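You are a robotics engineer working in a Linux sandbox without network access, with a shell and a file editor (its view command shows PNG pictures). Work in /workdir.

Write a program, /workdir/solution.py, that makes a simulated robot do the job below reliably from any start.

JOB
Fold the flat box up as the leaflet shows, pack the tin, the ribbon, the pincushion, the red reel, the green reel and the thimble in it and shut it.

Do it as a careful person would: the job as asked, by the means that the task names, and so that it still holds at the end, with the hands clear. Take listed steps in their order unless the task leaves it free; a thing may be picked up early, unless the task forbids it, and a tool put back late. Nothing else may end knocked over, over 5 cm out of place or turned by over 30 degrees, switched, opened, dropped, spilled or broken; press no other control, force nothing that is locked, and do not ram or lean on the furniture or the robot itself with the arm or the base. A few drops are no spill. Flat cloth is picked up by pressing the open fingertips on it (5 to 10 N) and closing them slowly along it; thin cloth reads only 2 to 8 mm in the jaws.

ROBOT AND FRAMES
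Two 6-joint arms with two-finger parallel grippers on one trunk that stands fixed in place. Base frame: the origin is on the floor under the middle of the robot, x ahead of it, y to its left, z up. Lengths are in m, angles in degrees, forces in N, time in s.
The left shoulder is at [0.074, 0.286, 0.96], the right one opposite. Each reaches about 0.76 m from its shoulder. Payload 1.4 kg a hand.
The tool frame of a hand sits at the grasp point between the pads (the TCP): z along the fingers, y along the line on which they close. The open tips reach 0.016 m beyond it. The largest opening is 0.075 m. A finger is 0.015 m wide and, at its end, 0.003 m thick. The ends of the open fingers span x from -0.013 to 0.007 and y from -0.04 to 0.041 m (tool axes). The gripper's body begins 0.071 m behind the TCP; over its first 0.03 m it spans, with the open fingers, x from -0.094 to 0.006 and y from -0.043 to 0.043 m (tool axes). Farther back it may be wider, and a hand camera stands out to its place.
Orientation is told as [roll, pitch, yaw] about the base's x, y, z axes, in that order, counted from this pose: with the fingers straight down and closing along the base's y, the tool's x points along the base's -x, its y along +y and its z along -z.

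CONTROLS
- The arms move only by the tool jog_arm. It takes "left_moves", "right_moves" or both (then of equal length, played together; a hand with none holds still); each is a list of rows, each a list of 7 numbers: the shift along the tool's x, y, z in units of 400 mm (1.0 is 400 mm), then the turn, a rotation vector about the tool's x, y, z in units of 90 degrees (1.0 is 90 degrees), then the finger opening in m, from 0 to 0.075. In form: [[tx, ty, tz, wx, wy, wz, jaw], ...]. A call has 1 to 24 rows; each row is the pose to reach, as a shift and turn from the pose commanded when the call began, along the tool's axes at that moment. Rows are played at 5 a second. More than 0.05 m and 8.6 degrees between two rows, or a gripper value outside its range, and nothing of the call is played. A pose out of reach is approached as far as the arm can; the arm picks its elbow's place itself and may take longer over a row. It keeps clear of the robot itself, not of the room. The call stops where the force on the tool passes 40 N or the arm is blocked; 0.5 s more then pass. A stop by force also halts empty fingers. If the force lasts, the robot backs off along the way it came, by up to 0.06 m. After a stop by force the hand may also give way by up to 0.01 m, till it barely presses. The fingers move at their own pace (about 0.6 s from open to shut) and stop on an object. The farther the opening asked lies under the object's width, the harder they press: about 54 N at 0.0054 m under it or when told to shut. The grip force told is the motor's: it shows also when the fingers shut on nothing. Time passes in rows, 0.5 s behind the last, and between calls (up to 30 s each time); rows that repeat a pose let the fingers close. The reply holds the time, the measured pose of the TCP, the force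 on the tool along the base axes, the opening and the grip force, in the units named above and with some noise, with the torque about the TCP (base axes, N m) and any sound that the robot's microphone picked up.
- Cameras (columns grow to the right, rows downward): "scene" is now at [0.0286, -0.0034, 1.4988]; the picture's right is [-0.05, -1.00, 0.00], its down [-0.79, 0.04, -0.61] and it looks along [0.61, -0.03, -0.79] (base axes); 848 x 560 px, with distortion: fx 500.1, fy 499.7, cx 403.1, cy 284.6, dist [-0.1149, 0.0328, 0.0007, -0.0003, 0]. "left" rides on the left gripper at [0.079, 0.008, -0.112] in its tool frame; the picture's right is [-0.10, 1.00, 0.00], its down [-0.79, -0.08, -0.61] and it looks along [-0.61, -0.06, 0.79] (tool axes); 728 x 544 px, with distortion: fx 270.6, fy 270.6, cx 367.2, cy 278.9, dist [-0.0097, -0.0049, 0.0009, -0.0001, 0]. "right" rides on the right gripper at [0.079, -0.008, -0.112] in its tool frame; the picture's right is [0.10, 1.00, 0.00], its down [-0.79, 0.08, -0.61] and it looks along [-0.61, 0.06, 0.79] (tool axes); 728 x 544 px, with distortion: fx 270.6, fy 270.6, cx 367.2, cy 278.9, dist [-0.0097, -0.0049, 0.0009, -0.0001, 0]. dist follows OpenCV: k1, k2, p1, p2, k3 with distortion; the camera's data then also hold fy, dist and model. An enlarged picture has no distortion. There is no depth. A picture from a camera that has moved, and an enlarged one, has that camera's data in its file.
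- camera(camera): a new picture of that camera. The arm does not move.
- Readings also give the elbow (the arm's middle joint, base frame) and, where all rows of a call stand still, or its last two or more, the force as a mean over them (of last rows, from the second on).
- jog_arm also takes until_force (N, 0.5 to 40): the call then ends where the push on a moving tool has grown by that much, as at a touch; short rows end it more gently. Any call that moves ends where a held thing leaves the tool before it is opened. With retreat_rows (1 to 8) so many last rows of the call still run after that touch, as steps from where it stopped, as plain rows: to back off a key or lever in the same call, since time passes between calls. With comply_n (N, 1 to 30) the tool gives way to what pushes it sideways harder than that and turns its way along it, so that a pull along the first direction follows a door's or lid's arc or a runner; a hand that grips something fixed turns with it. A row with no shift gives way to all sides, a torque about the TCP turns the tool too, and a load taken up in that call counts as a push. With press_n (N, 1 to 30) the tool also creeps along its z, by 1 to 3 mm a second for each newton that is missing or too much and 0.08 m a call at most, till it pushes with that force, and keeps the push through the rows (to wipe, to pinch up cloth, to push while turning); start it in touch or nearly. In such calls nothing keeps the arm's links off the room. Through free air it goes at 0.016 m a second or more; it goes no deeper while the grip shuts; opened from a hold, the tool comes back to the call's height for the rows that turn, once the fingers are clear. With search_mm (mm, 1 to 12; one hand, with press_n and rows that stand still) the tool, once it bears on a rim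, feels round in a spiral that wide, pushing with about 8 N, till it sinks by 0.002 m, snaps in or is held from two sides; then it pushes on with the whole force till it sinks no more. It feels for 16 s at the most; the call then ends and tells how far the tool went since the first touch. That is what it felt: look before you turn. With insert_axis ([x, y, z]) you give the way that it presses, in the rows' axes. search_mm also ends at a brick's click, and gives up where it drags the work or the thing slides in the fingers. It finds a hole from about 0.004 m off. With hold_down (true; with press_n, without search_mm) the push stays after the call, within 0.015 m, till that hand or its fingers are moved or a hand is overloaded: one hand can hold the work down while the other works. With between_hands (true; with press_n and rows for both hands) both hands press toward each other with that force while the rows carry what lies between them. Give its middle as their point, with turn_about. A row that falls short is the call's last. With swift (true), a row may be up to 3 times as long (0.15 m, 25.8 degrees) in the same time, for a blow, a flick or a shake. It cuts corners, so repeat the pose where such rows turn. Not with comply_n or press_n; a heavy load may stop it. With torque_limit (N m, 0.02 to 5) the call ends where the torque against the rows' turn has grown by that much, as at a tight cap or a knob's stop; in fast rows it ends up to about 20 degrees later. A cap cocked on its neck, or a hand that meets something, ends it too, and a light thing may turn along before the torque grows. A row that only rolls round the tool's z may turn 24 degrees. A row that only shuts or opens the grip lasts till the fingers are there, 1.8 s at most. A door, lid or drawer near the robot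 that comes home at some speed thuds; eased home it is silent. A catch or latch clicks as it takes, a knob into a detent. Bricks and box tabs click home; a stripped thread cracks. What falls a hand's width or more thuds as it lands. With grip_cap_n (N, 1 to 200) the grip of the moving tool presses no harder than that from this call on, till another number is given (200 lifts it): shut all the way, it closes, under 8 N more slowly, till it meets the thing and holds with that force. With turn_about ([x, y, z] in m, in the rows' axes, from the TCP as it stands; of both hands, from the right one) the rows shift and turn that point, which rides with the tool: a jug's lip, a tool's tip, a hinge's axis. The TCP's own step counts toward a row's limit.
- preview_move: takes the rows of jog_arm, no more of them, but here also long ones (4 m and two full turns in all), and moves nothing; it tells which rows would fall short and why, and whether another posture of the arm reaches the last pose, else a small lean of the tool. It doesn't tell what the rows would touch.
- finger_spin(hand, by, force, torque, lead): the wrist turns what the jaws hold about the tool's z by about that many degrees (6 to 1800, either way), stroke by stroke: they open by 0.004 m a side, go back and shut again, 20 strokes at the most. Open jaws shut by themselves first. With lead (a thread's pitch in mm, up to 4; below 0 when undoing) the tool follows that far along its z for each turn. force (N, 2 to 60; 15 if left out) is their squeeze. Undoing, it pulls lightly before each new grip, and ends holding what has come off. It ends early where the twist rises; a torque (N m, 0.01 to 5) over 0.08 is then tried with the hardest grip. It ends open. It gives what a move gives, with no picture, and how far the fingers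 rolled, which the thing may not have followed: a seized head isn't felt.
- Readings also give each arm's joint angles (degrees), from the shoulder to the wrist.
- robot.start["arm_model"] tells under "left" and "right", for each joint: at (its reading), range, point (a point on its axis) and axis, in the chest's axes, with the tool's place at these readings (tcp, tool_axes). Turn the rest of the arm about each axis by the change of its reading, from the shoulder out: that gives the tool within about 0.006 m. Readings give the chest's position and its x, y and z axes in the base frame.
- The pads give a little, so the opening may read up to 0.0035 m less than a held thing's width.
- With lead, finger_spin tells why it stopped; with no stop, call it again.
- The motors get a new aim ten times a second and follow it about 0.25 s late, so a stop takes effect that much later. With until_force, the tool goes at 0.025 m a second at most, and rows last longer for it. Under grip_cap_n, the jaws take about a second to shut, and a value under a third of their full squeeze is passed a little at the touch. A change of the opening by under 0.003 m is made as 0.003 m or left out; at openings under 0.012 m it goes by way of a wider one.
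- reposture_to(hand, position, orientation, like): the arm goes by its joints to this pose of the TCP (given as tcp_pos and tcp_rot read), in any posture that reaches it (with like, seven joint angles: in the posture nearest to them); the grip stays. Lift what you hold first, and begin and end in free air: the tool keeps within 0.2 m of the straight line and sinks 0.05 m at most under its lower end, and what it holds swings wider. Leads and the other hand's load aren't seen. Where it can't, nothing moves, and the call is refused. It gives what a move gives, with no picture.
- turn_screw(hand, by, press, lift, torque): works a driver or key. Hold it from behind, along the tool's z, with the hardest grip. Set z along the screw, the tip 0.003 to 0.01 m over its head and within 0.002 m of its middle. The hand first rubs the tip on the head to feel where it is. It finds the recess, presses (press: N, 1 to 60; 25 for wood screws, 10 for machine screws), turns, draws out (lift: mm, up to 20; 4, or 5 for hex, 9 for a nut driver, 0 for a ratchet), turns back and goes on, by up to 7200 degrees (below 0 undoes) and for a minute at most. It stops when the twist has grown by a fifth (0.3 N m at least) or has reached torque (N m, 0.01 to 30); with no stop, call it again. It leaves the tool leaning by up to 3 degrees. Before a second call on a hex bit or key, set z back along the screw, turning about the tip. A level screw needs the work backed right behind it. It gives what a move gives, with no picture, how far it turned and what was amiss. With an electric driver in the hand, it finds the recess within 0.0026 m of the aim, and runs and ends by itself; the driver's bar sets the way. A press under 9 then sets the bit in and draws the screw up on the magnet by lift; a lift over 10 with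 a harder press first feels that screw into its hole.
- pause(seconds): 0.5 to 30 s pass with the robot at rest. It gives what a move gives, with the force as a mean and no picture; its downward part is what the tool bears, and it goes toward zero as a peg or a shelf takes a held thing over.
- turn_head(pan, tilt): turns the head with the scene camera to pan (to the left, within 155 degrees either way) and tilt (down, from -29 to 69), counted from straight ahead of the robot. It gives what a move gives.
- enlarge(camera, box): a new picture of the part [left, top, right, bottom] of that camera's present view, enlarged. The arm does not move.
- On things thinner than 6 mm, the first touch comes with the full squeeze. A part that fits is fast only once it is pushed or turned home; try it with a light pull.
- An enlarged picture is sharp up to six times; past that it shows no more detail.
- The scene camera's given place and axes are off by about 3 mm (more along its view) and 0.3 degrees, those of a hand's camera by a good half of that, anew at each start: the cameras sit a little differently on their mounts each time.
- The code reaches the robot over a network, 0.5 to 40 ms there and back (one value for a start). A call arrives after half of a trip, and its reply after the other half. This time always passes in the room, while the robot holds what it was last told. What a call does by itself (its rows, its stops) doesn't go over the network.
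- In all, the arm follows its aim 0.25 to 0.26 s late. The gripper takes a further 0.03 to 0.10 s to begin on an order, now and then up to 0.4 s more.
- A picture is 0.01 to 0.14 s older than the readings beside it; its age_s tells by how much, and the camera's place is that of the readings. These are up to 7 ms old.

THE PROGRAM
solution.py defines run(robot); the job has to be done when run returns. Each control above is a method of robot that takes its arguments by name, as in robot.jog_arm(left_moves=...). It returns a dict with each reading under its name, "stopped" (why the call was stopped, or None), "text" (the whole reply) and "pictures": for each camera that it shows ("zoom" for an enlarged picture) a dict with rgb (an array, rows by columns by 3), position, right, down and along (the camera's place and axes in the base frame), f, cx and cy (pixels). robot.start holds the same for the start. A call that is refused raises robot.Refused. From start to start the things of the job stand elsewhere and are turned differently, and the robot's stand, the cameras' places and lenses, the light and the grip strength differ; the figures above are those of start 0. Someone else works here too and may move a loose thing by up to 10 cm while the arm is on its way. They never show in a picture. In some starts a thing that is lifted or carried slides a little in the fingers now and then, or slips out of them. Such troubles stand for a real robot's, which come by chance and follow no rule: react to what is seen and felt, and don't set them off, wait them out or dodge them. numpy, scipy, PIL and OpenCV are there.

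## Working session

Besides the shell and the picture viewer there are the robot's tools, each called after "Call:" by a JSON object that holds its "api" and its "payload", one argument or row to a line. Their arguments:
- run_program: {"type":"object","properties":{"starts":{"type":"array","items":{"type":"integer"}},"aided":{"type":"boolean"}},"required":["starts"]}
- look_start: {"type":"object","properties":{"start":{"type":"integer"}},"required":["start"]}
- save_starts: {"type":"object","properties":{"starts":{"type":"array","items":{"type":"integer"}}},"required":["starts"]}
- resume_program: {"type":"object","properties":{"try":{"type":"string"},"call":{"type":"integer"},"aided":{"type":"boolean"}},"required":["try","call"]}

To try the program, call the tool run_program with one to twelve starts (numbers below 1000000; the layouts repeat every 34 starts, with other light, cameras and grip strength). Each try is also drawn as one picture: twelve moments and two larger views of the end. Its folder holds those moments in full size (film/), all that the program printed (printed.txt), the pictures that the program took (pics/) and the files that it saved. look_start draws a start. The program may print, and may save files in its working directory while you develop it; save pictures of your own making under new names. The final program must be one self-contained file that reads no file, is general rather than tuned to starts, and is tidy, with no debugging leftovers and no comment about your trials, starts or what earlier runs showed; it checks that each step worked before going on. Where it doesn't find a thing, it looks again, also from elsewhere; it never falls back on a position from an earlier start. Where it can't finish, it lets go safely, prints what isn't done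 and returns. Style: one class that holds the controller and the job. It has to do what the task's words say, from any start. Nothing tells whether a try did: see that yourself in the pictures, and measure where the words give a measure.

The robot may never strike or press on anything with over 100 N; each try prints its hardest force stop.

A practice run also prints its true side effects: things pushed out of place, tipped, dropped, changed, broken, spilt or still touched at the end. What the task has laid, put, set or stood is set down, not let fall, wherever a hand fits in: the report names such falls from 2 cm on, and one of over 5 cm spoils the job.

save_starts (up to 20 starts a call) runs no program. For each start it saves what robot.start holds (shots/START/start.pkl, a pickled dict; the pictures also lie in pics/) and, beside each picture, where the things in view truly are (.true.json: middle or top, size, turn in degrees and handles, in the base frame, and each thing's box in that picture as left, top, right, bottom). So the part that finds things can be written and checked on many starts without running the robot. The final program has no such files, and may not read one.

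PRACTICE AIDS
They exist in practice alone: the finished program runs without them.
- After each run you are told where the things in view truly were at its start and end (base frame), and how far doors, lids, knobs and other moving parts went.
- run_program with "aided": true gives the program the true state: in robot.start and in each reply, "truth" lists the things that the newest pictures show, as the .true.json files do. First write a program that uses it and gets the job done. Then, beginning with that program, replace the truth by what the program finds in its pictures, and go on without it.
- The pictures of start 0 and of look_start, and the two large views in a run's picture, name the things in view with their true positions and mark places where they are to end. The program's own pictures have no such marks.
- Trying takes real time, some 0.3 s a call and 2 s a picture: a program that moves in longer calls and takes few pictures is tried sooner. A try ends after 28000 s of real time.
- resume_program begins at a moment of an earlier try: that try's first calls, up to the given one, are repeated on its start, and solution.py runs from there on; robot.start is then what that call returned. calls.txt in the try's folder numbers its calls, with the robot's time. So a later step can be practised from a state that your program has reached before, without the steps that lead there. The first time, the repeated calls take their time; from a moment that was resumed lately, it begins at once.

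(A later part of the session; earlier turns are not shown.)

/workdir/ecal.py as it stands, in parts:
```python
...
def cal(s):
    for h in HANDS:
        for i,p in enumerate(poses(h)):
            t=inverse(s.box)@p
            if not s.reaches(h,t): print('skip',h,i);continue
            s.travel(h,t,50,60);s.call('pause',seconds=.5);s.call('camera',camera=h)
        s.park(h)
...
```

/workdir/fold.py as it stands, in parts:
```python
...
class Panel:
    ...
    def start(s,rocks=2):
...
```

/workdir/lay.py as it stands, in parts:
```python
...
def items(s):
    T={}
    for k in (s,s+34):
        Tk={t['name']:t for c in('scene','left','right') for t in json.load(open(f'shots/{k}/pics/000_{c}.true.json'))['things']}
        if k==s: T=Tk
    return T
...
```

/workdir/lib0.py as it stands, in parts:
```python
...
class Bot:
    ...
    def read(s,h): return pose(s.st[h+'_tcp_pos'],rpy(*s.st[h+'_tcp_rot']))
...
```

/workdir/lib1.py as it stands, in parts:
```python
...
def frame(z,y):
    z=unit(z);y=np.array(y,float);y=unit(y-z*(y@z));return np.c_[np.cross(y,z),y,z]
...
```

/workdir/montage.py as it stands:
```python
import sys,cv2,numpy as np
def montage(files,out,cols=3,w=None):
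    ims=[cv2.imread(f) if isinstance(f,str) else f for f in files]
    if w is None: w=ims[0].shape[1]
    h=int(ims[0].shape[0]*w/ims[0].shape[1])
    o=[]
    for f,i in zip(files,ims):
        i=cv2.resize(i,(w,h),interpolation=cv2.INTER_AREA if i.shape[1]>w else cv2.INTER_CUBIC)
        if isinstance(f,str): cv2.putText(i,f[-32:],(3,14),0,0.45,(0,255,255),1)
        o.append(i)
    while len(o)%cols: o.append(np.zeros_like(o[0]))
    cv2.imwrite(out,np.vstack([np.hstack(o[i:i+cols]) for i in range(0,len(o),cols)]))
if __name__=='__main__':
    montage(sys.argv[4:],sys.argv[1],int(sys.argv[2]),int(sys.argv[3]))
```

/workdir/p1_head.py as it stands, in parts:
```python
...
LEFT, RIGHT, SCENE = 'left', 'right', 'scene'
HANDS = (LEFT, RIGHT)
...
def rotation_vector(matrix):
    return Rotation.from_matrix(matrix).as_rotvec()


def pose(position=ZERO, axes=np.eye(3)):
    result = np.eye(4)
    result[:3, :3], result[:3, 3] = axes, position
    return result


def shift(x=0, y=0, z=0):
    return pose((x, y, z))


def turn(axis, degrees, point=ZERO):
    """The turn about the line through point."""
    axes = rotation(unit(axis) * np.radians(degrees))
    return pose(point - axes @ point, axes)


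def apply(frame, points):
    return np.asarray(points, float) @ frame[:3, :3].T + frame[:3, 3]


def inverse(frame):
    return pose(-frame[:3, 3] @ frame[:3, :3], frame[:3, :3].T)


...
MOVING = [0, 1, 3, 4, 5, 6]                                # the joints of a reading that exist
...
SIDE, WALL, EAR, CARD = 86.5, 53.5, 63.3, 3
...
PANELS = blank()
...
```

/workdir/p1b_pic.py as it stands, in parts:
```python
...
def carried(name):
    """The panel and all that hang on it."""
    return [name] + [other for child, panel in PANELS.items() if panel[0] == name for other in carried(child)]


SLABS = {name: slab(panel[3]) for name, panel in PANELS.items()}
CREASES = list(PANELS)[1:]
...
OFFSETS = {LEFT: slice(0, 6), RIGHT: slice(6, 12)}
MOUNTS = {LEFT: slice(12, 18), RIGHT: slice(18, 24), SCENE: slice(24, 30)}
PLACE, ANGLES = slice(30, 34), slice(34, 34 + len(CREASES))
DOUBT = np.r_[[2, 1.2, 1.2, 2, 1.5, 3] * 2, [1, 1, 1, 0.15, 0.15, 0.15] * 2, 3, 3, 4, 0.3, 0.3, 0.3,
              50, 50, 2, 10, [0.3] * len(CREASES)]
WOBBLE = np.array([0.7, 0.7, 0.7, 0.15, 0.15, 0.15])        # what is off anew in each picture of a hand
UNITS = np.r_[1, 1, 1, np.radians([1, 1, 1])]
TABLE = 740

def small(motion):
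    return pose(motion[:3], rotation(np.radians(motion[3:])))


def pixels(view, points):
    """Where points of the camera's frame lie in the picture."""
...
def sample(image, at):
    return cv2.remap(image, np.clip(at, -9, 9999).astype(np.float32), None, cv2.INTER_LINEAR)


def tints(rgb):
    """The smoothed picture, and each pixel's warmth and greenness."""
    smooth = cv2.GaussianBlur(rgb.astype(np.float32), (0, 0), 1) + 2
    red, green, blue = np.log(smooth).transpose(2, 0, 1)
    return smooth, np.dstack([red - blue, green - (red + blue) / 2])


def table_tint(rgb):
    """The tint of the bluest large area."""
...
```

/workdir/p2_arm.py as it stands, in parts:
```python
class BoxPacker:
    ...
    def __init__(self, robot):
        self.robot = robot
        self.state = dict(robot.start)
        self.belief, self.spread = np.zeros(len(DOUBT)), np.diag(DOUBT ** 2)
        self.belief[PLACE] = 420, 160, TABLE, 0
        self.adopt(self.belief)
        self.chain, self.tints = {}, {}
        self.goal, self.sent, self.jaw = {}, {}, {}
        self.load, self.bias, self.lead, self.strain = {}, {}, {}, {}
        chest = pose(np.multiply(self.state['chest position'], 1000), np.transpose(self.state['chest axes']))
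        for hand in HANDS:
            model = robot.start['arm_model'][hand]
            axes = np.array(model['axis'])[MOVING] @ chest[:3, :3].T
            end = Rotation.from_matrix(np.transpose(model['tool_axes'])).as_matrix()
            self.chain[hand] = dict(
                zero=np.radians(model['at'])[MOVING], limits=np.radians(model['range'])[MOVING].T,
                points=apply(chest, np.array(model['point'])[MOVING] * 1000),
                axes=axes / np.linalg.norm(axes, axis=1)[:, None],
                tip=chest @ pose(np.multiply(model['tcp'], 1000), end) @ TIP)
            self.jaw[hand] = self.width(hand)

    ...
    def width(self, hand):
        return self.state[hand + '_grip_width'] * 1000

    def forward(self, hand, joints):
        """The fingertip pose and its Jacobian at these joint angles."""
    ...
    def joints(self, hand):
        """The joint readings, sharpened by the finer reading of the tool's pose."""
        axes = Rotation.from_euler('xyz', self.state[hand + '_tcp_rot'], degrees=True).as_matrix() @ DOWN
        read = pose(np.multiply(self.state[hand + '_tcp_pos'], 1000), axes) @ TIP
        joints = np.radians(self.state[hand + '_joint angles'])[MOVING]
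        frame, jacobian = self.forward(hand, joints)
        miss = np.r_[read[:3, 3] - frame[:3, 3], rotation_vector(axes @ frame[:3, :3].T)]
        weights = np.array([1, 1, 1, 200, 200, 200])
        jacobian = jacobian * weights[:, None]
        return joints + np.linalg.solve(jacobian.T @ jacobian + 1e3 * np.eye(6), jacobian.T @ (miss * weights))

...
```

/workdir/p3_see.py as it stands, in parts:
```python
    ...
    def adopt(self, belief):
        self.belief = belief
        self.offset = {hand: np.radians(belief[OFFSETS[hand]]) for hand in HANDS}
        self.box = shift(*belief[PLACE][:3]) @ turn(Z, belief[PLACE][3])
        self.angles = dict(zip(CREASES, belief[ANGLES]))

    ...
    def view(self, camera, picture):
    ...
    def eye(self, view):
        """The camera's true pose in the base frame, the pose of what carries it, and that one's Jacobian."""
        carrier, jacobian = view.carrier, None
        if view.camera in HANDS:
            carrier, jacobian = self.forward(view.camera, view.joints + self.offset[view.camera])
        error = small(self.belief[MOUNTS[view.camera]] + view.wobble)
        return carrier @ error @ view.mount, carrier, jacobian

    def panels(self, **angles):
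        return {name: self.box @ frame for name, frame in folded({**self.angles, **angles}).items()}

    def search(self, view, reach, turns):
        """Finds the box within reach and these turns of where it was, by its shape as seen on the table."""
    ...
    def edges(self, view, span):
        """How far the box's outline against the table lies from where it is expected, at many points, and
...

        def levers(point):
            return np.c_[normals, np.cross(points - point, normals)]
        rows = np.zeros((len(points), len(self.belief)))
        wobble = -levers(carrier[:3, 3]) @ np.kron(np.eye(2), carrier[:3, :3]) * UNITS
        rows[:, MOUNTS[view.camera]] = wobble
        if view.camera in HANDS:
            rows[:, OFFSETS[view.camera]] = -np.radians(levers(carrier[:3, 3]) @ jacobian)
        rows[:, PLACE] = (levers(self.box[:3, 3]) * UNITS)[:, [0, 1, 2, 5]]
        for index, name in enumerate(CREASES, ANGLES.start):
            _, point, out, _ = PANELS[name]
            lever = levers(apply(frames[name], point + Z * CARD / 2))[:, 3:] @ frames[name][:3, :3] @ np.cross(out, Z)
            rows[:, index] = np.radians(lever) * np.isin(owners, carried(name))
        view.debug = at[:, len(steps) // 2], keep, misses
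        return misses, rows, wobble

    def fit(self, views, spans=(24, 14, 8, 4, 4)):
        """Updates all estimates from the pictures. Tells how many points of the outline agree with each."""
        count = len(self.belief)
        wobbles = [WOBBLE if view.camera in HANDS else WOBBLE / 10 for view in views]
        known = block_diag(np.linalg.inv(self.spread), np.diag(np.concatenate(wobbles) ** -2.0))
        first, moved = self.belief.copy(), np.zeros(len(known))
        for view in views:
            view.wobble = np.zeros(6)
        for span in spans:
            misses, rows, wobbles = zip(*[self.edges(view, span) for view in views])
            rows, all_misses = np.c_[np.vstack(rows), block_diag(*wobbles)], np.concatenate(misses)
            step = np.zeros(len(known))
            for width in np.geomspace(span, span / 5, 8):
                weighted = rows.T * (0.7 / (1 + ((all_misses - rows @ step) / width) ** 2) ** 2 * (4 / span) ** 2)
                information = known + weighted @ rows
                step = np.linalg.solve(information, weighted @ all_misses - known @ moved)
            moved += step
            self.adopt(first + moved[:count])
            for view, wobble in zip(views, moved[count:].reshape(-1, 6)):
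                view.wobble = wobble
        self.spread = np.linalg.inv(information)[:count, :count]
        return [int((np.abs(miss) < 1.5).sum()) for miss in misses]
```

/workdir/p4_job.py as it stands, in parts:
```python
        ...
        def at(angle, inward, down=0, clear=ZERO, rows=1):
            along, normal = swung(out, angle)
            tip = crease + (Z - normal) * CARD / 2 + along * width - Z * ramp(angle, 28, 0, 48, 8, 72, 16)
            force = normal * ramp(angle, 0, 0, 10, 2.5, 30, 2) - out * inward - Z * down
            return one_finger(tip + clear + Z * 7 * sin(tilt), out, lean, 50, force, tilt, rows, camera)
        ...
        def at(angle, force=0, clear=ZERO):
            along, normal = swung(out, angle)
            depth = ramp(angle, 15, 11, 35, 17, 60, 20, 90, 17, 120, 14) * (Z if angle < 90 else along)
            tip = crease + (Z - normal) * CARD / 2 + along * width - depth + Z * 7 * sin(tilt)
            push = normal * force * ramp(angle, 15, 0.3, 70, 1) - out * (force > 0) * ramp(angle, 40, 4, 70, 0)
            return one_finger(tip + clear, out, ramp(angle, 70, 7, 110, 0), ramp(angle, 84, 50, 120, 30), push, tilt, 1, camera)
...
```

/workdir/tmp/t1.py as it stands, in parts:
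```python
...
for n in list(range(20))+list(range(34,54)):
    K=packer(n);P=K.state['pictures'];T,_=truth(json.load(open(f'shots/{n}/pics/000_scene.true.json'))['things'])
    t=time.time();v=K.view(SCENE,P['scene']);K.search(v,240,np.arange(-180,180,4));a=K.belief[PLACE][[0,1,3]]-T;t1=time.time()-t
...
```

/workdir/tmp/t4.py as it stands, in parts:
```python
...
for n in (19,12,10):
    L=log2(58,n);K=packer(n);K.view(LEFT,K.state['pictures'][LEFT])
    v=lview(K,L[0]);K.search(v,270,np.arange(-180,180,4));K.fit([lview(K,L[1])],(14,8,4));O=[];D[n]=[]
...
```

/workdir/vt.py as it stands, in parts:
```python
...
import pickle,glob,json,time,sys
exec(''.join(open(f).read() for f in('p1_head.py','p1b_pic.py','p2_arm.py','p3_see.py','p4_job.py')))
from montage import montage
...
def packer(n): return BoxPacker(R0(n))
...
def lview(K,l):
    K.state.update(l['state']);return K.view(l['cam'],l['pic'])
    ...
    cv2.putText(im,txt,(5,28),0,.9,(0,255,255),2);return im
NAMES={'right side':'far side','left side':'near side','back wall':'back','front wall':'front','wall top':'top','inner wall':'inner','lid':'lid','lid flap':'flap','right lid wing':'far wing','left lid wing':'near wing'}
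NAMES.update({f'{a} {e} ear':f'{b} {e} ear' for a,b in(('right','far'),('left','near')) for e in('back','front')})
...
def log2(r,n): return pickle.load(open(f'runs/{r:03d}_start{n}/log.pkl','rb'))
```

View /workdir/tmp/m1.png

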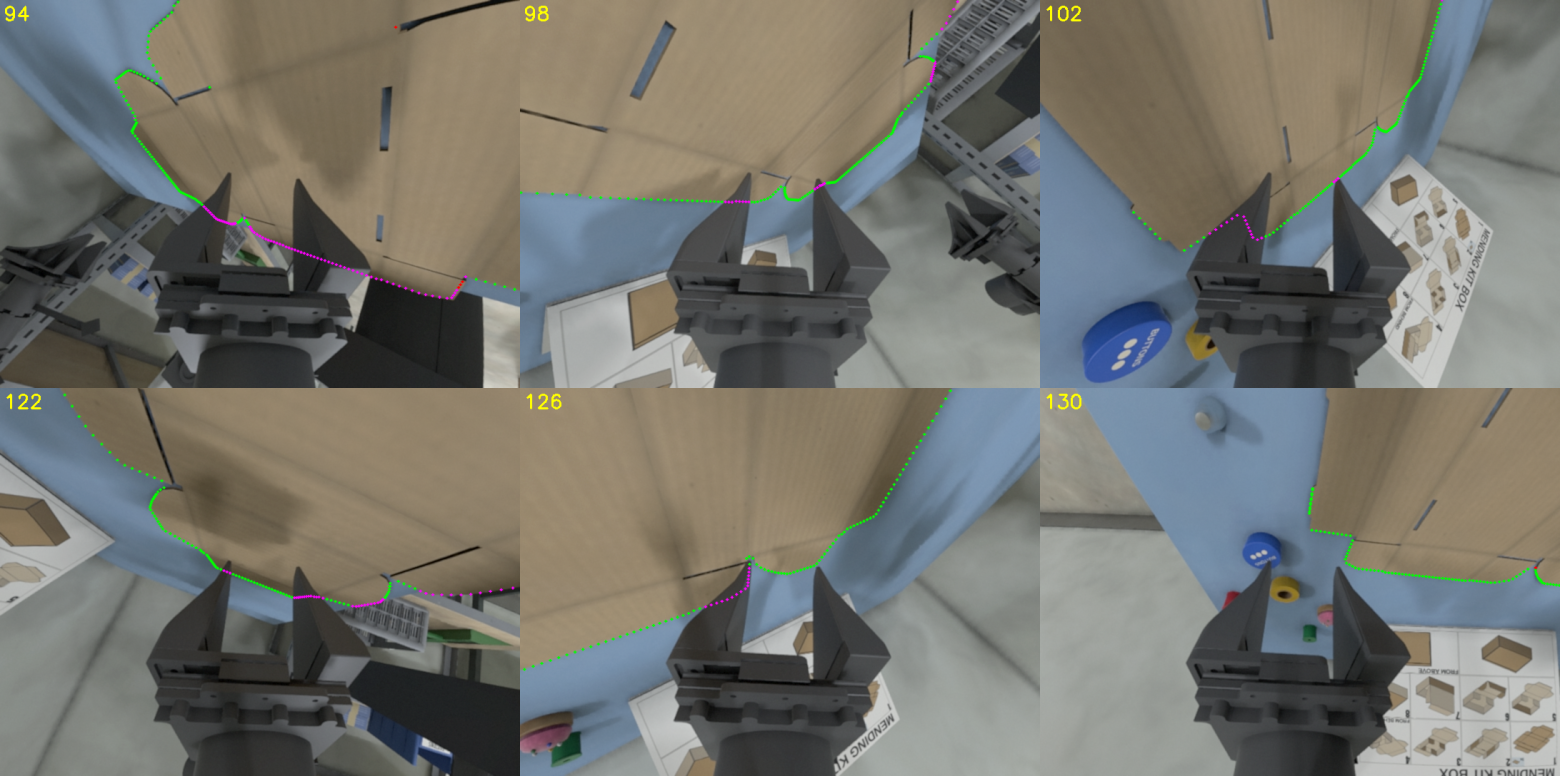

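```bash
cd /workdir && cat > tmp/t5.py <<'E'
exec(open('vt.py').read())
D={};ED={}
for n in (19,12,10):
    L=log2(58,n);K=packer(n);K.view(LEFT,K.state['pictures'][LEFT])
    v=lview(K,L[0]);K.search(v,270,np.arange(-180,180,4));K.fit([lview(K,L[1])],(14,8,4));D[n]=[];seen=set()
    for l in L[3:]:
        h=l['cam'];v=lview(K,l)
        if n==19 and l['count']>=102: break
        c=K.fit([v],(24,14,8,4,4) if h in seen else(48,36,24,14,8,4,4));seen.add(h)
        keep=K.belief.copy(),K.spread.copy();W=WOBBLE.copy();WOBBLE[:]=[20,20,20,5,5,5];K.belief[ANGLES]=0;K.spread=np.eye(len(K.belief))*1e-6;K.fit([v],(8,4,4));WOBBLE[:]=W
        m,r,w=K.edges(v,4);e,car,_=K.eye(v);ok=np.abs(m)<1.5
        D[n].append(dict(h=h,q=v.joints,raw=np.radians(l['state'][h+'_joint angles'])[MOVING],true=inverse(K.box)@e@inverse(v.mount),info=w[ok].T@w[ok],mount=v.mount))
        # per-edge residuals
        fr=K.panels();o=e[:3,3];P=np.vstack([SLABS[a][0] for a in PANELS]);at,kp,ms=v.debug;U=pixels(v,apply(inverse(e)@K.box,P))
        from scipy.spatial import cKDTree
        idx=cKDTree(np.clip(U,-1e5,1e5)).query(at[kp])[1]
        for i,x in zip(idx,ms):
            if abs(x)<2.5: ED.setdefault((abs(round(P[i,0])),round(P[i,1]/12)*12,int(P[i,2])),[]).append(x)
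        K.adopt(keep[0]);K.spread=keep[1]
pickle.dump(D,open('tmp/cal.pkl','wb'))
R={}
for (x,y,z),v in ED.items(): R.setdefault((round(x/14)*14,y),{}).setdefault(z,[]).extend(v)
print('; '.join('%d,%d: '%k+' '.join('%.1f'%np.mean(v[z]) if len(v.get(z,[]))>8 else '-' for z in(0,3)) for k,v in sorted(R.items(),key=lambda a:(a[0][1],a[0][0])) if sum(map(len,v.values()))>25))
print({k:v for k,v in K.state['arm_model']['left'].items()} if 'arm_model' in K.state else K.robot.start['arm_model']['left'])
print(D[10][0]['mount'].round(2),D[10][5]['mount'].round(2),np.degrees(np.std([d['q']-d['raw'] for d in D[10]],0)).round(2).tolist())
E
python3 tmp/t5.py
```

```text
28,-180: 0.1 0.1; 42,-180: 0.2 0.1; 56,-180: 0.3 0.1; 84,-180: -0.1 -0.2; 84,-168: -0.1 -0.1; 84,-156: 0.1 0.1; 84,-144: 0.2 0.1; 84,-132: 0.3 0.2; 84,-120: 0.4 0.2; 98,-120: -0.1 0.1; 112,-120: -0.1 0.1; 126,-120: -0.1 0.0; 140,-108: -0.0 -0.1; 140,-96: -0.1 -0.1; 140,-84: -0.1 -0.1; 140,-72: -0.2 -0.2; 140,-60: -0.0 -0.2; 140,-48: -0.0 -0.0; 140,-36: 0.0 -0.0; 140,-24: -0.1 -0.0; 140,-12: 0.1 -0.0; 140,0: 0.1 -0.0; 140,12: 0.0 -0.0; 140,24: 0.0 -0.0; 140,36: 0.0 -0.0; 140,48: -0.0 -0.0; 140,60: -0.3 -0.2; 140,72: -0.2 -0.1; 140,84: -0.1 -0.1; 140,96: -0.2 -0.1; 140,108: -0.1 -0.0; 84,120: 0.2 0.1; 98,120: -0.1 0.1; 112,120: -0.1 0.1; 126,120: -0.2 0.1; 84,132: -0.3 0.2; 98,132: -0.4 -0.2; 112,144: -0.5 -0.1; 112,156: -0.4 -0.1; 126,156: -0.5 -0.1; 126,168: -0.3 -0.1; 126,180: -0.0 -0.2; 126,192: - -0.1; 126,204: - -0.1; 126,216: -0.1 -0.1; 98,228: -0.5 -0.1; 112,228: -0.3 -0.0; 84,240: 0.1 -0.1; 70,252: 0.1 0.1; 70,264: 0.2 0.1; 70,276: 0.2 0.1; 0,288: 0.1 0.1; 14,288: 0.0 0.0; 28,288: 0.1 0.0; 42,288: 0.2 0.1; 56,288: 0.1 0.0; 70,288: - -0.1
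{'at': [31.39, 16.66, 0.0, 92.04, 70.99, 89.26, 30.83], 'range': [[-148.0, 173.0], [-88.0, 118.0], [0.0, 0.0], [2.0, 175.0], [-88.0, 88.0], [2.0, 178.0], [-118.0, 118.0]], 'point': [[0.06, 0.3, -0.0409], [0.0771, 0.2896, 0.0], [0.0771, 0.2896, 0.0], [0.1417, 0.2502, 0.2529], [0.3562, 0.1193, 0.2312], [0.3903, 0.0985, 0.1574], [0.3565, 0.1186, 0.1219]], 'axis': [[0.0, 0.0, -1.0], [0.5208, 0.8537, 0.0], [0.0, 0.0, 0.0], [0.5208, 0.8537, 0.0], [0.5208, 0.8537, 0.0], [0.8537, -0.5208, 0.0055], [0.002, 0.0138, 0.9999]], 'slides': [False, False, False, False, False, False, False], 'tcp': [0.3122, 0.1172, -0.009], 'tool_axes': [[-1.0, 0.0098, 0.0019], [0.0098, 0.9999, -0.0138], [-0.002, -0.0138, -0.9999]]}
[[  -0.1   -0.8   -0.6   81.5]
 [   1.    -0.1   -0.1    7.9]
 [   0.    -0.6    0.8 -125. ]
 [   0.     0.     0.     1. ]] [[  -0.1   -0.8   -0.6   81.4]
 [   1.    -0.1   -0.1    7.6]
 [   0.    -0.6    0.8 -125.5]
 [   0.     0.     0.     1. ]] [0.03, 0.05, 0.07, 0.05, 0.04, 0.04]
```

```bash
cd /workdir && cat > tmp/t6.py <<'E'
exec(open('vt.py').read())
from scipy.optimize import least_squares
D=pickle.load(open('tmp/cal.pkl','rb'));TB={19:(356,97,-3.2),12:(418,200,18),10:(382,175,-12)}
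np.set_printoptions(precision=2)
def lev(K,h,q):
    F,J=K.forward(h,q);c=-F[:3,2]*100-F[:3,0]*-30*-1
    return (J[:3]+np.cross(J[3:].T,c).T)[2]/400
def fw(K,h,q,geo):
    ch=K.chain[h];keep=ch['points'].copy(),ch['axes'].copy()
    ch['points']=ch['points']+geo[:18].reshape(6,3);a=ch['axes']+np.radians(geo[18:].reshape(6,3));ch['axes']=a/np.linalg.norm(a,axis=1)[:,None]
    F=K.forward(h,q)[0];ch['points'],ch['axes']=keep;return F
for name,sf,sg,sb,sm in(('offsets',0,0,0,1),('mount3',0,0,0,3),('flex',1,0,0,1),('gain',0,1,0,1),('flex+gain',1,1,0,1),('geo',0,0,1,1),('flex+geo',1,0,1,1)):
  print(name)
  for n in D:
    K=packer(n)
    for h in HANDS:
        V=[d for d in D[n] if d['h']==h]
        if len(V)<8: continue
        LV=[lev(K,h,d['q']) for d in V];qm=np.mean([d['q'] for d in V],0)
        S=np.r_[[3]*6,[sm]*3,[.2]*3,8,8,2,.5,[sf*1.]*6,[sg*1.]*6,[sb*1.]*18,[sb*.15]*18]+1e-6
        def res(x,raw=False):
            x=x*S;B=shift(TB[n][0]+x[12],TB[n][1]+x[13],740+x[14])@turn(Z,TB[n][2]+x[15]);R=[]
            for d,lv in zip(V,LV):
                F=inverse(B)@fw(K,h,d['q']+np.radians(x[:6]+x[16:22]*lv+x[22:28]*(d['q']-qm)),x[28:])@small(x[6:12]);E=inverse(F)@d['true']
                e=np.r_[E[:3,3],np.degrees(rotation_vector(E[:3,:3]))]
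                R.append(e if raw else np.linalg.cholesky(np.linalg.inv(np.linalg.inv(d['info'])*.5+np.diag([.4]*3+[.1]*3)**2)).T@e)
            return np.array(R) if raw else np.r_[np.ravel(R),x/S]
        x=np.zeros(len(S));act=S>1e-5
        def f(y): x[act]=y;return res(x)
        r=least_squares(f,np.zeros(act.sum()),max_nfev=5);x[act]=r.x;E=res(x,1);x=x*S
        print('  ',n,h[0],'cost%.0f'%r.cost,E.std(0),'mount',x[6:9].round(1),'box',x[12:16].round(1),*(['flex',x[17:21]] if sf else []),*(['gain',x[22:28]] if sg else []))
E
python3 tmp/t6.py
```

```text
offsets
   19 l cost109 [0.77 0.82 0.78 0.19 0.19 0.21] mount [-0.4 -0.1  0.1] box [-2.6 -1.7  2.   0.1]
   12 l cost235 [1.12 0.93 0.94 0.28 0.4  0.21] mount [ 3.2 -0.  -2.4] box [-4.3 -2.7 -1.8  0.1]
   12 r cost280 [1.63 1.32 1.52 0.24 0.33 0.24] mount [ 0.3  0.6 -0.5] box [ 6.6 -0.4 -2.8  0.3]
   10 l cost240 [1.08 0.98 1.04 0.26 0.39 0.27] mount [ 2.3  0.1 -2.6] box [ 5.8  2.  -1.7 -0.1]
   10 r cost189 [1.36 1.17 1.24 0.19 0.3  0.17] mount [-1.8  1.2  1.1] box [ 5.2  0.1 -3.6  0.2]
mount3
   19 l cost109 [0.77 0.82 0.78 0.19 0.19 0.21] mount [-0.4 -0.1  0.2] box [-2.5 -1.7  2.   0.1]
   12 l cost228 [1.12 0.92 0.95 0.28 0.4  0.21] mount [ 3.3 -0.1 -2.8] box [-4.5 -2.7 -1.5  0.1]
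   12 r cost280 [1.62 1.33 1.52 0.24 0.33 0.24] mount [ 0.3  0.7 -0.6] box [ 6.6 -0.4 -2.8  0.3]
   10 l cost234 [1.07 0.96 1.05 0.26 0.39 0.27] mount [ 2.3  0.  -3.1] box [ 5.6  2.1 -1.3 -0.1]
   10 r cost186 [1.37 1.16 1.23 0.19 0.3  0.17] mount [-1.8  1.3  1.2] box [ 5.3  0.2 -3.7  0.2]
flex
   19 l cost86 [0.65 0.71 0.73 0.16 0.19 0.17] mount [-0.2 -0.   0.8] box [-3.1 -1.4  2.2  0.1] flex [-0.57  0.26 -2.79 -1.07]
   12 l cost177 [0.99 0.67 0.86 0.27 0.4  0.17] mount [ 3.4  0.2 -2.6] box [-5.9 -2.2  0.7  0.1] flex [-1.36  0.33 -2.59 -0.82]
   12 r cost171 [1.21 0.97 1.51 0.19 0.23 0.23] mount [-0.   0.4 -0.5] box [ 4.5 -3.   4.   0.3] flex [-1.15  0.04 -1.95  0.16]
   10 l cost178 [0.92 0.79 0.89 0.29 0.37 0.24] mount [ 2.5  0.2 -2.6] box [ 4.3  2.5  0.8 -0.1] flex [-1.39  0.68 -3.43 -0.43]
   10 r cost126 [1.04 0.95 1.27 0.19 0.23 0.14] mount [-1.9  0.9  1.2] box [ 4.2 -1.7  1.   0.2] flex [-0.51 -0.62 -1.74  0.49]
gain
   19 l cost88 [0.69 0.69 0.68 0.15 0.19 0.16] mount [-0.4 -0.1  0.4] box [-1.3 -1.8  4.   0.1] gain [-0.31  0.15 -0.04 -0.43 -0.16 -0.07]
   12 l cost189 [0.97 0.67 0.86 0.27 0.42 0.15] mount [ 3.2  0.  -3.3] box [-3.9 -2.6  1.8  0.1] gain [-0.35  0.32 -0.21 -0.47 -0.01 -0.04]
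   12 r cost177 [1.24 0.91 1.4  0.2  0.23 0.24] mount [-0.2  0.7 -0.8] box [ 5.  -2.4  4.6  0.3] gain [-0.29  0.67 -0.29 -0.49  0.01 -0.09]
   10 l cost179 [0.91 0.66 0.85 0.27 0.4  0.16] mount [ 2.3  0.1 -3.7] box [ 7.1  2.   2.5 -0.1] gain [-0.5   0.26 -0.2  -0.56  0.11 -0.08]
   10 r cost127 [1.02 0.94 1.17 0.18 0.25 0.16] mount [-2.2  1.2  0.8] box [ 4.9 -0.5  1.1  0.2] gain [-0.41  0.27 -0.28 -0.44  0.03 -0.05]
flex+gain
   19 l cost74 [0.63 0.63 0.7  0.16 0.18 0.14] mount [-0.2 -0.   0.9] box [-1.7 -1.7  2.6  0.1] flex [-0.31 -0.84 -1.31 -0.3 ] gain [-0.28  0.24  0.21 -0.15 -0.17 -0.07]
   12 l cost166 [0.95 0.64 0.86 0.27 0.4  0.12] mount [ 3.4  0.2 -2.8] box [-4.2 -2.4  1.   0.1] flex [-0.92 -0.79 -1.15 -0.49] gain [-0.32  0.21  0.12 -0.21 -0.02 -0.03]
   12 r cost162 [1.14 0.87 1.5  0.19 0.23 0.24] mount [-0.2  0.4 -0.6] box [ 5.6 -1.6  3.4  0.3] flex [-1.53  0.39 -1.47 -0.52] gain [-0.37 -0.4  -0.09 -0.15  0.05 -0.07]
   10 l cost157 [0.87 0.71 0.86 0.27 0.37 0.14] mount [ 2.6  0.2 -3.1] box [ 6.6  2.2  1.3 -0.1] flex [-0.64 -0.53 -1.99 -0.83] gain [-0.45  0.23  0.06 -0.22  0.18 -0.07]
   10 r cost114 [0.92 0.88 1.23 0.17 0.22 0.16] mount [-2.1  0.9  1.1] box [ 5.6  0.2 -0.4  0.2] flex [-0.87 -0.29 -1.6  -0.4 ] gain [-0.49 -0.44 -0.05 -0.05  0.05 -0.02]
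geo
   19 l cost83 [0.64 0.69 0.57 0.21 0.17 0.16] mount [ 0.5  0.  -0.5] box [-1.7 -1.7  2.8  0.1]
   12 l cost113 [0.73 0.52 0.46 0.19 0.2  0.14] mount [ 2.7 -0.2 -2.9] box [-2.3 -2.5  0.4  0.1]
   12 r cost106 [0.82 0.72 0.66 0.12 0.2  0.14] mount [ 1.3 -0.3 -0.4] box [ 3.1 -1.8  1.4  0.2]
   10 l cost111 [0.7  0.38 0.73 0.21 0.22 0.21] mount [ 2.1 -0.3 -3. ] box [ 7.6  2.2  0.5 -0.1]
   10 r cost69 [0.62 0.65 0.65 0.15 0.22 0.1 ] mount [-0.2  0.4  0.4] box [ 2.4 -1.5  0.7  0.1]
flex+geo
   19 l cost71 [0.63 0.68 0.59 0.18 0.16 0.15] mount [0.4 0.  0.3] box [-2.  -1.6  1.4  0.1] flex [-0.3  -0.2  -2.08 -1.55]
   12 l cost94 [0.77 0.42 0.47 0.12 0.21 0.13] mount [ 2.3 -0.2 -2. ] box [-2.9 -2.3 -1.1  0.1] flex [-0.73 -0.41 -1.92 -1.86]
   12 r cost91 [0.77 0.68 0.72 0.12 0.16 0.14] mount [ 1.  0. -0.] box [ 2.3 -2.9  2.6  0.2] flex [-0.89  0.45 -1.22  0.04]
   10 l cost97 [0.71 0.4  0.72 0.18 0.2  0.2 ] mount [ 2.  -0.3 -2.2] box [ 7.1  2.4 -0.5 -0.1] flex [-0.49  0.16 -2.7  -1.15]
   10 r cost63 [0.62 0.65 0.66 0.15 0.2  0.09] mount [-0.3  0.6  0.8] box [ 2.2 -2.   1.2  0.1] flex [-0.35  0.07 -1.05 -0.07]
```

```bash
cd /workdir && cat > tmp/t7.py <<'E'
exec(open('vt.py').read())
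np.set_printoptions(precision=2)
O=[];R={h:[] for h in HANDS}
def tips(K,v,w):
    out=[]
    for s in(-1,1):
        P=apply(inverse(v.mount),np.array([[7.5,s*w/2,0]]));u=pixels(v,P)[0];k=8
        c=cv2.getRectSubPix(v.rgb,(41,41),tuple(u.tolist()));c=cv2.resize(c,None,fx=k,fy=k,interpolation=cv2.INTER_CUBIC)
        g=c.astype(float).mean(2);lo,hi=np.median(g[-60:,(100 if s<0 else 180):(150 if s<0 else 230)]),np.median(g[:60])
        m=(g<(lo+hi)/2).astype(np.uint8);n,lab=cv2.connectedComponents(m);m=lab==lab[-20,125 if s<0 else 205];ys,xs=np.nonzero(m);top=ys.min()
        inner=np.mean([(xs[ys==y].max() if s<0 else xs[ys==y].min()) for y in range(min(top+40,300),min(top+70,320))])
        out.append(((inner-164)/k*P[0,2]/v.focal[0],(top-164)/k*P[0,2]/v.focal[0]));cv2.drawMarker(c,(164,164),(255,0,0));O.append(np.clip(c[...,::-1]*1.5,0,255).astype(np.uint8))
    return np.ravel(out)
for n in list(range(20))+list(range(34,54)):
    K=packer(n)
    for h in HANDS:
        v=K.view(h,K.state['pictures'][h]);t=tips(K,v,K.width(h));R[h].append(t)
        if n in(10,12,19,44,46,53): print(n,h,t,v.mount[:3,3])
for h in HANDS:
    r=np.array(R[h]);m=np.median(r,0);print(h,m,1.48*np.median(np.abs(r-m),0),1.48*np.median(np.abs((r-m)[:,2]-(r-m)[:,0])))
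montage(O[40:56]+O[76:80],'tmp/m1.png',8,160)
E
python3 tmp/t7.py
```

```text
10 left [ 0.85 -1.43 -1.68 -1.85] [  82.19    7.1  -125.37]
10 right [ 0.21 -4.86  0.85 -4.47] [  82.76   -7.02 -124.08]
12 left [ 3.66 -2.17 -0.28 -2.3 ] [  81.7     8.63 -124.97]
12 right [ 0.57 -3.47 -0.61 -3.11] [  81.74   -8.42 -124.22]
19 left [ 0.12 -1.49 -0.23 -1.98] [  82.07    7.21 -125.21]
19 right [ 2.55 -1.51 -0.47 -1.15] [  82.39   -7.08 -123.84]
44 left [ 0.8  -3.05 -4.35 -3.68] [  81.52    7.94 -125.21]
44 right [ 0.57 -2.29 -2.26 -2.43] [  81.49   -8.6  -124.2 ]
46 left [  1.19  -2.38   6.64 -10.81] [  81.87    8.67 -125.29]
46 right [ 10.64  -6.53  -6.76 -11.05] [  81.25   -8.15 -124.13]
53 left [ 1.04 -4.09  0.04 -4.56] [  82.51    7.55 -125.45]
53 right [ -0.9   -4.12 -11.08  -3.72] [  81.86   -7.37 -124.22]
left [ 0.91 -2.35 -1.05 -3.03] [0.81 0.91 1.2  1.18] 1.4244576477719726
right [ 0.73 -3.63 -1.98 -4.7 ] [2.01 1.9  2.45 4.21] 4.5943404598799065
```

View /workdir/tmp/m1.png

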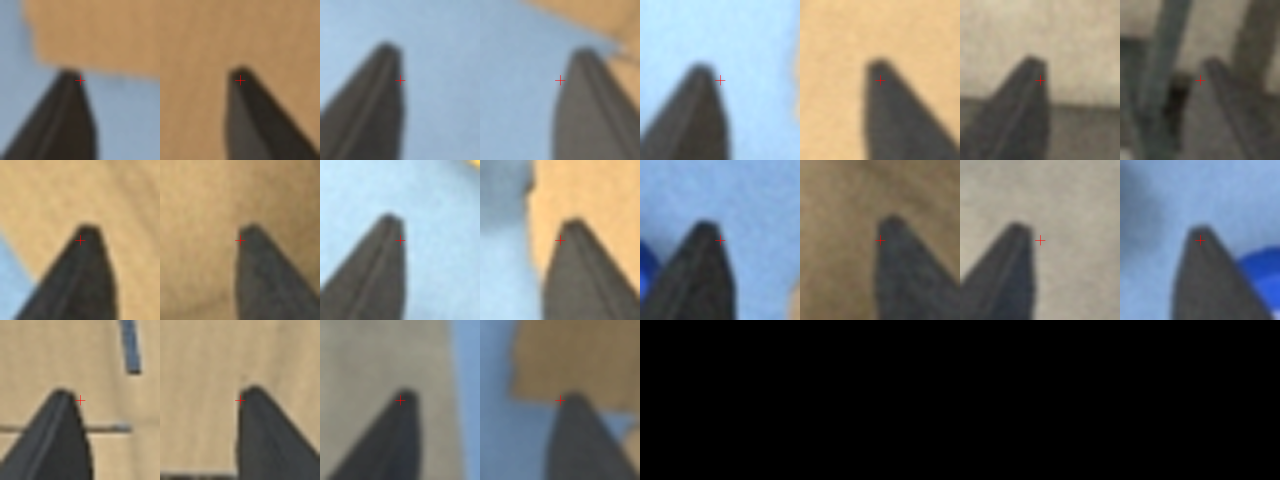

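```bash
cd /workdir && python3 - <<'E'
s=open('p3_see.py').read()
s=s.replace("""        error = small(self.belief[MOUNTS[view.camera]] + view.wobble)
        return carrier @ error @ view.mount, carrier, jacobian""","""        return carrier @ small(view.wobble) @ view.mount @ small(self.belief[MOUNTS[view.camera]]), carrier, jacobian""")
s=s.replace("""        def levers(point):
            return np.c_[normals, np.cross(points - point, normals)]
        rows = np.zeros((len(points), len(self.belief)))
        wobble = -levers(carrier[:3, 3]) @ np.kron(np.eye(2), carrier[:3, :3]) * UNITS
        rows[:, MOUNTS[view.camera]] = wobble
        if view.camera in HANDS:
            rows[:, OFFSETS[view.camera]] = -np.radians(levers(carrier[:3, 3]) @ jacobian)
        rows[:, PLACE] = (levers(self.box[:3, 3]) * UNITS)[:, [0, 1, 2, 5]]
        for index, name in enumerate(CREASES, ANGLES.start):
            _, point, out, _ = PANELS[name]
            lever = levers(apply(frames[name], point + Z * CARD / 2))[:, 3:] @ frames[name][:3, :3] @ np.cross(out, Z)
            rows[:, index] = np.radians(lever) * np.isin(owners, carried(name))
        view.debug = at[:, len(steps) // 2], keep, misses
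        return misses, rows, wobble
""","""        def levers(frame):
            return np.c_[normals @ frame[:3, :3], np.radians(np.cross(points - frame[:3, 3], normals) @ frame[:3, :3])]
        rows = np.zeros((len(points), len(self.belief)))
        rows[:, MOUNTS[view.camera]] = -levers(eye)
        if view.camera in HANDS:
            rows[:, OFFSETS[view.camera]] = -levers(pose(carrier[:3, 3])) @ np.vstack([np.radians(jacobian[:3]), jacobian[3:]])
        rows[:, PLACE] = levers(pose(self.box[:3, 3]))[:, [0, 1, 2, 5]]
        for index, name in enumerate(CREASES, ANGLES.start):
            _, point, out, _ = PANELS[name]
            lever = levers(frames[name] @ shift(*point + Z * CARD / 2))[:, 3:] @ np.cross(out, Z)
            rows[:, index] = lever * np.isin(owners, carried(name))
        view.debug = at[:, len(steps) // 2], keep, misses
        return misses, rows, -levers(carrier)
""")
s=s.replace("""        wobbles = [WOBBLE if view.camera in HANDS else WOBBLE / 10 for view in views]
        known = block_diag(np.linalg.inv(self.spread), np.diag(np.concatenate(wobbles) ** -2.0))""","""        known = block_diag(np.linalg.inv(self.spread), np.diag(np.tile(WOBBLE, len(views)) ** -2))""")
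open('p3_see.py','w').write(s)
s=open('p1b_pic.py').read()
s=s.replace("[1, 1, 1, 0.15, 0.15, 0.15] * 2, 3, 3, 4, 0.3, 0.3, 0.3,","[0.9, 0.9, 2.5, 0.15, 0.15, 0.15] * 2, 3, 3, 6, 0.3, 0.3, 0.3,").replace("50, 50, 2, 10,","50, 50, 1.5, 10,")
s=s.replace("WOBBLE = np.array([0.7, 0.7, 0.7, 0.15, 0.15, 0.15])        # what is off anew in each picture of a hand","WOBBLE = np.array([1.2, 1.2, 1.2, 0.25, 0.25, 0.25])        # what is off anew in each picture")
s=s.replace("UNITS = np.r_[1, 1, 1, np.radians([1, 1, 1])]\n","")
open('p1b_pic.py','w').write(s)
E
cat > tmp/t8.py <<'E'
exec(open('vt.py').read())
O=[]
for n in range(20):
    K=packer(n);acc=np.zeros((240,200,3));W=np.zeros((240,200,1))
    y,x=np.meshgrid(700-np.arange(200)*5.5,1050-np.arange(240)*4.0);G=np.dstack([x,y,0*x+740])
    y,x=np.meshgrid(750-np.arange(280)*4.,900-np.arange(220)*4.0);G=np.dstack([x,y,0*x+740])
    v=K.view(SCENE,K.state['pictures'][SCENE]);im=sample(v.rgb,pixels(v,apply(inverse(K.eye(v)[0]),G)));ev=sample(v.evidence,pixels(v,apply(inverse(K.eye(v)[0]),G)))
    K.search(v,240,np.arange(-180,180,4));K.fit([v],(8,4))
    for h in HANDS:
        K.tints[h]=K.tints.get(LEFT,None) if h==RIGHT else table_tint(K.state['pictures'][h]['rgb']);w=K.view(h,K.state['pictures'][h])
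        if h==LEFT: K.fit([w],(40,24,14,8,4))
        u=pixels(w,apply(inverse(K.eye(w)[0]),G));e=sample(w.evidence,u);m=(np.abs(e)>.5)&(np.abs(ev)<.5);im[m]=sample(w.rgb,u)[m]
    im=np.clip(im[...,::-1]*1.3,0,255).astype(np.uint8).copy();f=lambda p:(int((750-p[1])/4),int((900-p[0])/4))
    for B,c in((shift(400,200,0),(255,255,255)),):
        for nm in PANELS: cv2.polylines(im,[np.array([f(p) for p in apply(B,np.c_[PANELS[nm][3],np.zeros(len(PANELS[nm][3]))])])],True,c,1) if nm in('flap','inner','near side','far side') else 0
    for t in json.load(open(f'shots/{n}/pics/000_scene.true.json'))['things']+json.load(open(f'shots/{n}/pics/000_left.true.json'))['things']:
        if not t['name'].startswith('flat'): cv2.circle(im,f(np.multiply(t['centre'],1000)),int(t['size'][0]*125),(0,0,255),1)
    cv2.putText(im,'%d %.0f,%.0f,%.0f'%(n,*K.belief[PLACE][[0,1,3]]),(3,212),0,.5,(0,255,255),1);O.append(im)
montage(O,'tmp/m1.png',5,336)
E
python3 tmp/t8.py
```

```text
(no output)
```

View /workdir/tmp/m1.png

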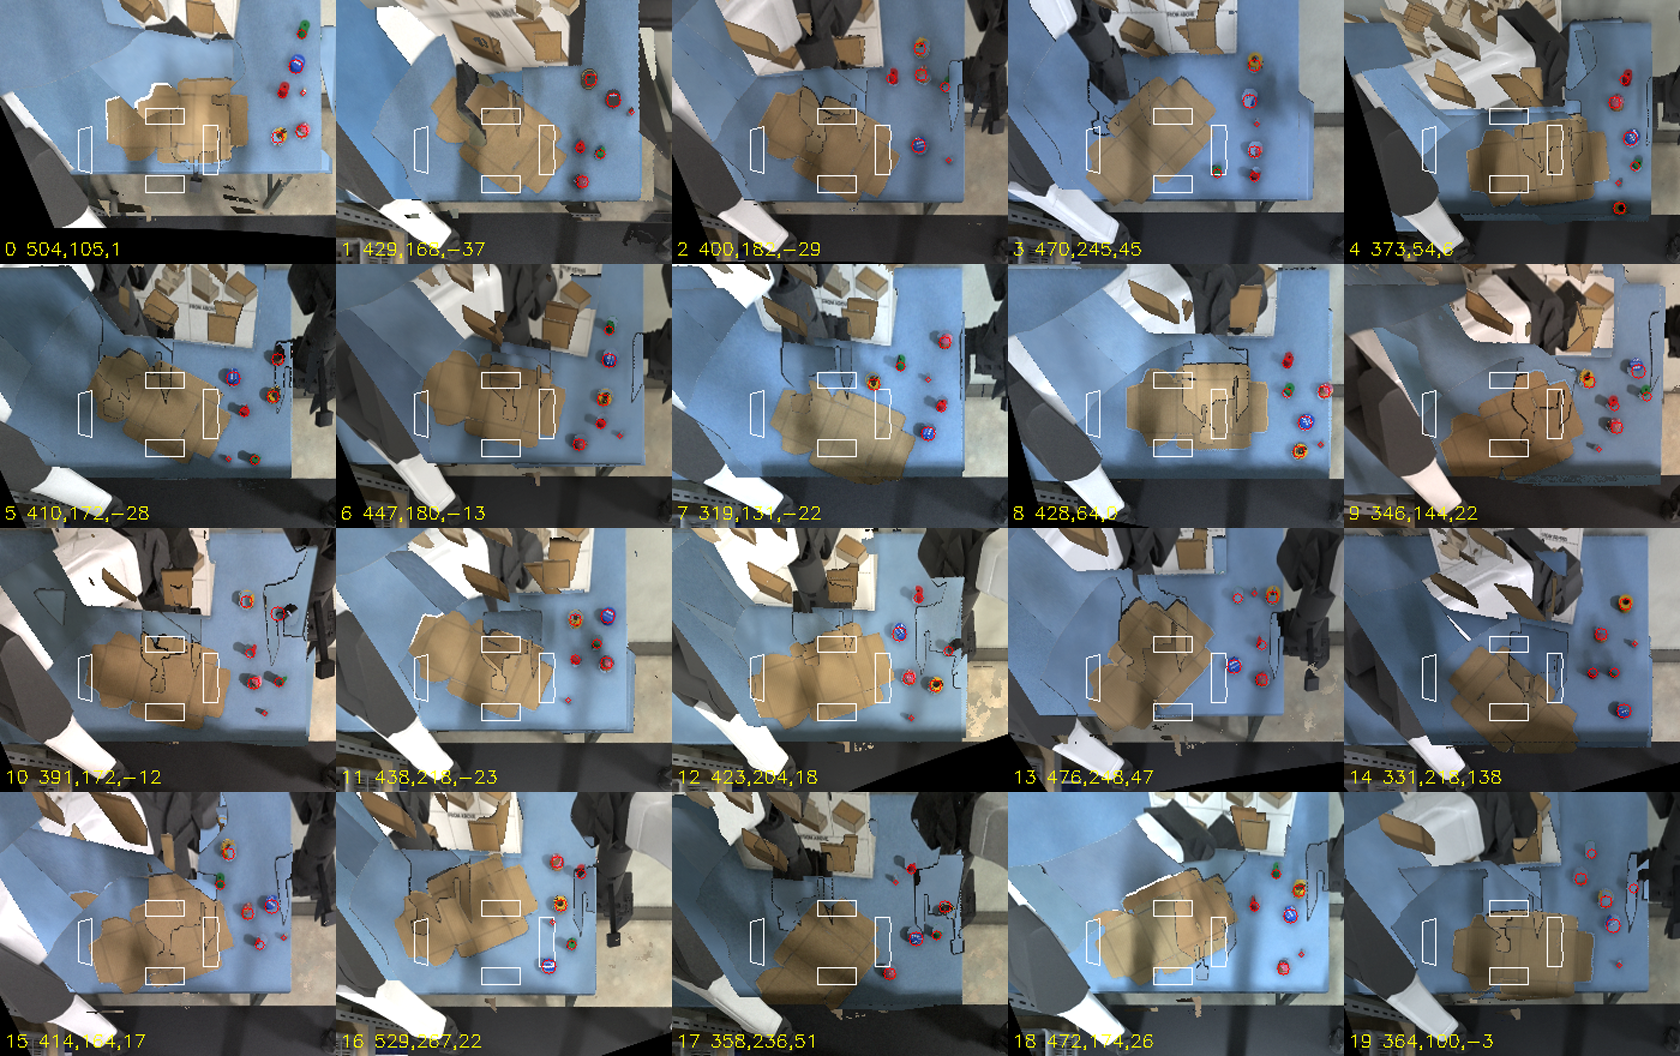

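```bash
cd /workdir && head -16 runs/029_start19/printed.txt | cut -c1-150; ls old; grep -n "drag" -r old/*.py | head -5
```

```text
# begin 0 t0
# drags 4 t6
   dragged l(29,102,2.1) e(-1,2,-1) w74.9 f(-5,-1,8) 
   (30, 100, 0)  box(25,75,2 y1 t0)
   dragged l(-13,-4,2.8) e(-13,-4,-0) w74.9 f(-1,-2,10) 
   (0, 0, 40)  box(8,4,2 y1 t0)
   dragged l(-22,185,3.1) e(-22,5,0) w74.6 f(-1,3,10) 
   (0, 0, -40)  box(2,-1,2 y0 t0)
   dragged l(2,61,2.6) e(2,1,-0) w74.6 f(2,-6,9) 
   (0, 60, -20)  box(9,46,2 y-4 t0)
   dragged l(-9,-18,3.1) e(4,2,0) w74.6 f(5,4,10) 
   (np.float64(-13.286961359170732), np.float64(-20.23503540495804), np.float64(5.0))  box(-4,-13,2 y1 t0)
   dragged l(-6,-3,3.1) e(4,4,0) w74.6 f(4,3,8) 
   (np.float64(-9.557101660133469), np.float64(-6.682949039000192), np.float64(4.0))  box(0,0,2 y0 t0)
   up  box(0,0,2 y0 t0)
# far 55 t88
cal1.py
cal2.py
cal3.py
dry.py
exp.py
fold.py
geo.py
gv.py
kp.py
lib1.py
p4_run57.py
p4_slit.py
rect.py
s19b.py
tab.py
top.py
```

```bash
cd /workdir && cat > tmp/t9.py <<'E'
exec(open('vt.py').read())
O=[]
for n in (19,12,10):
    L=log2(58,n);O.append(L[2]['pic']['rgb'][...,::-1].copy());print(L[2]['pic']['rgb'].shape,L[2]['pic']['f'])
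O.append(log2(58,12)[0]['pic']['rgb'][...,::-1].copy())
O+=[log2(58,n)[-3]['pic']['rgb'][:480,:,::-1].copy() for n in(12,10)]
O=[cv2.copyMakeBorder(o,0,max(0,640-o.shape[0]),0,max(0,848-o.shape[1]),0)[:640,:848] for o in O]
montage(O,'tmp/m1.png',3,600)
E
python3 tmp/t9.py
```

```text
(565, 848, 3) 776.7
(565, 848, 3) 772.4
(565, 848, 3) 774.8
```

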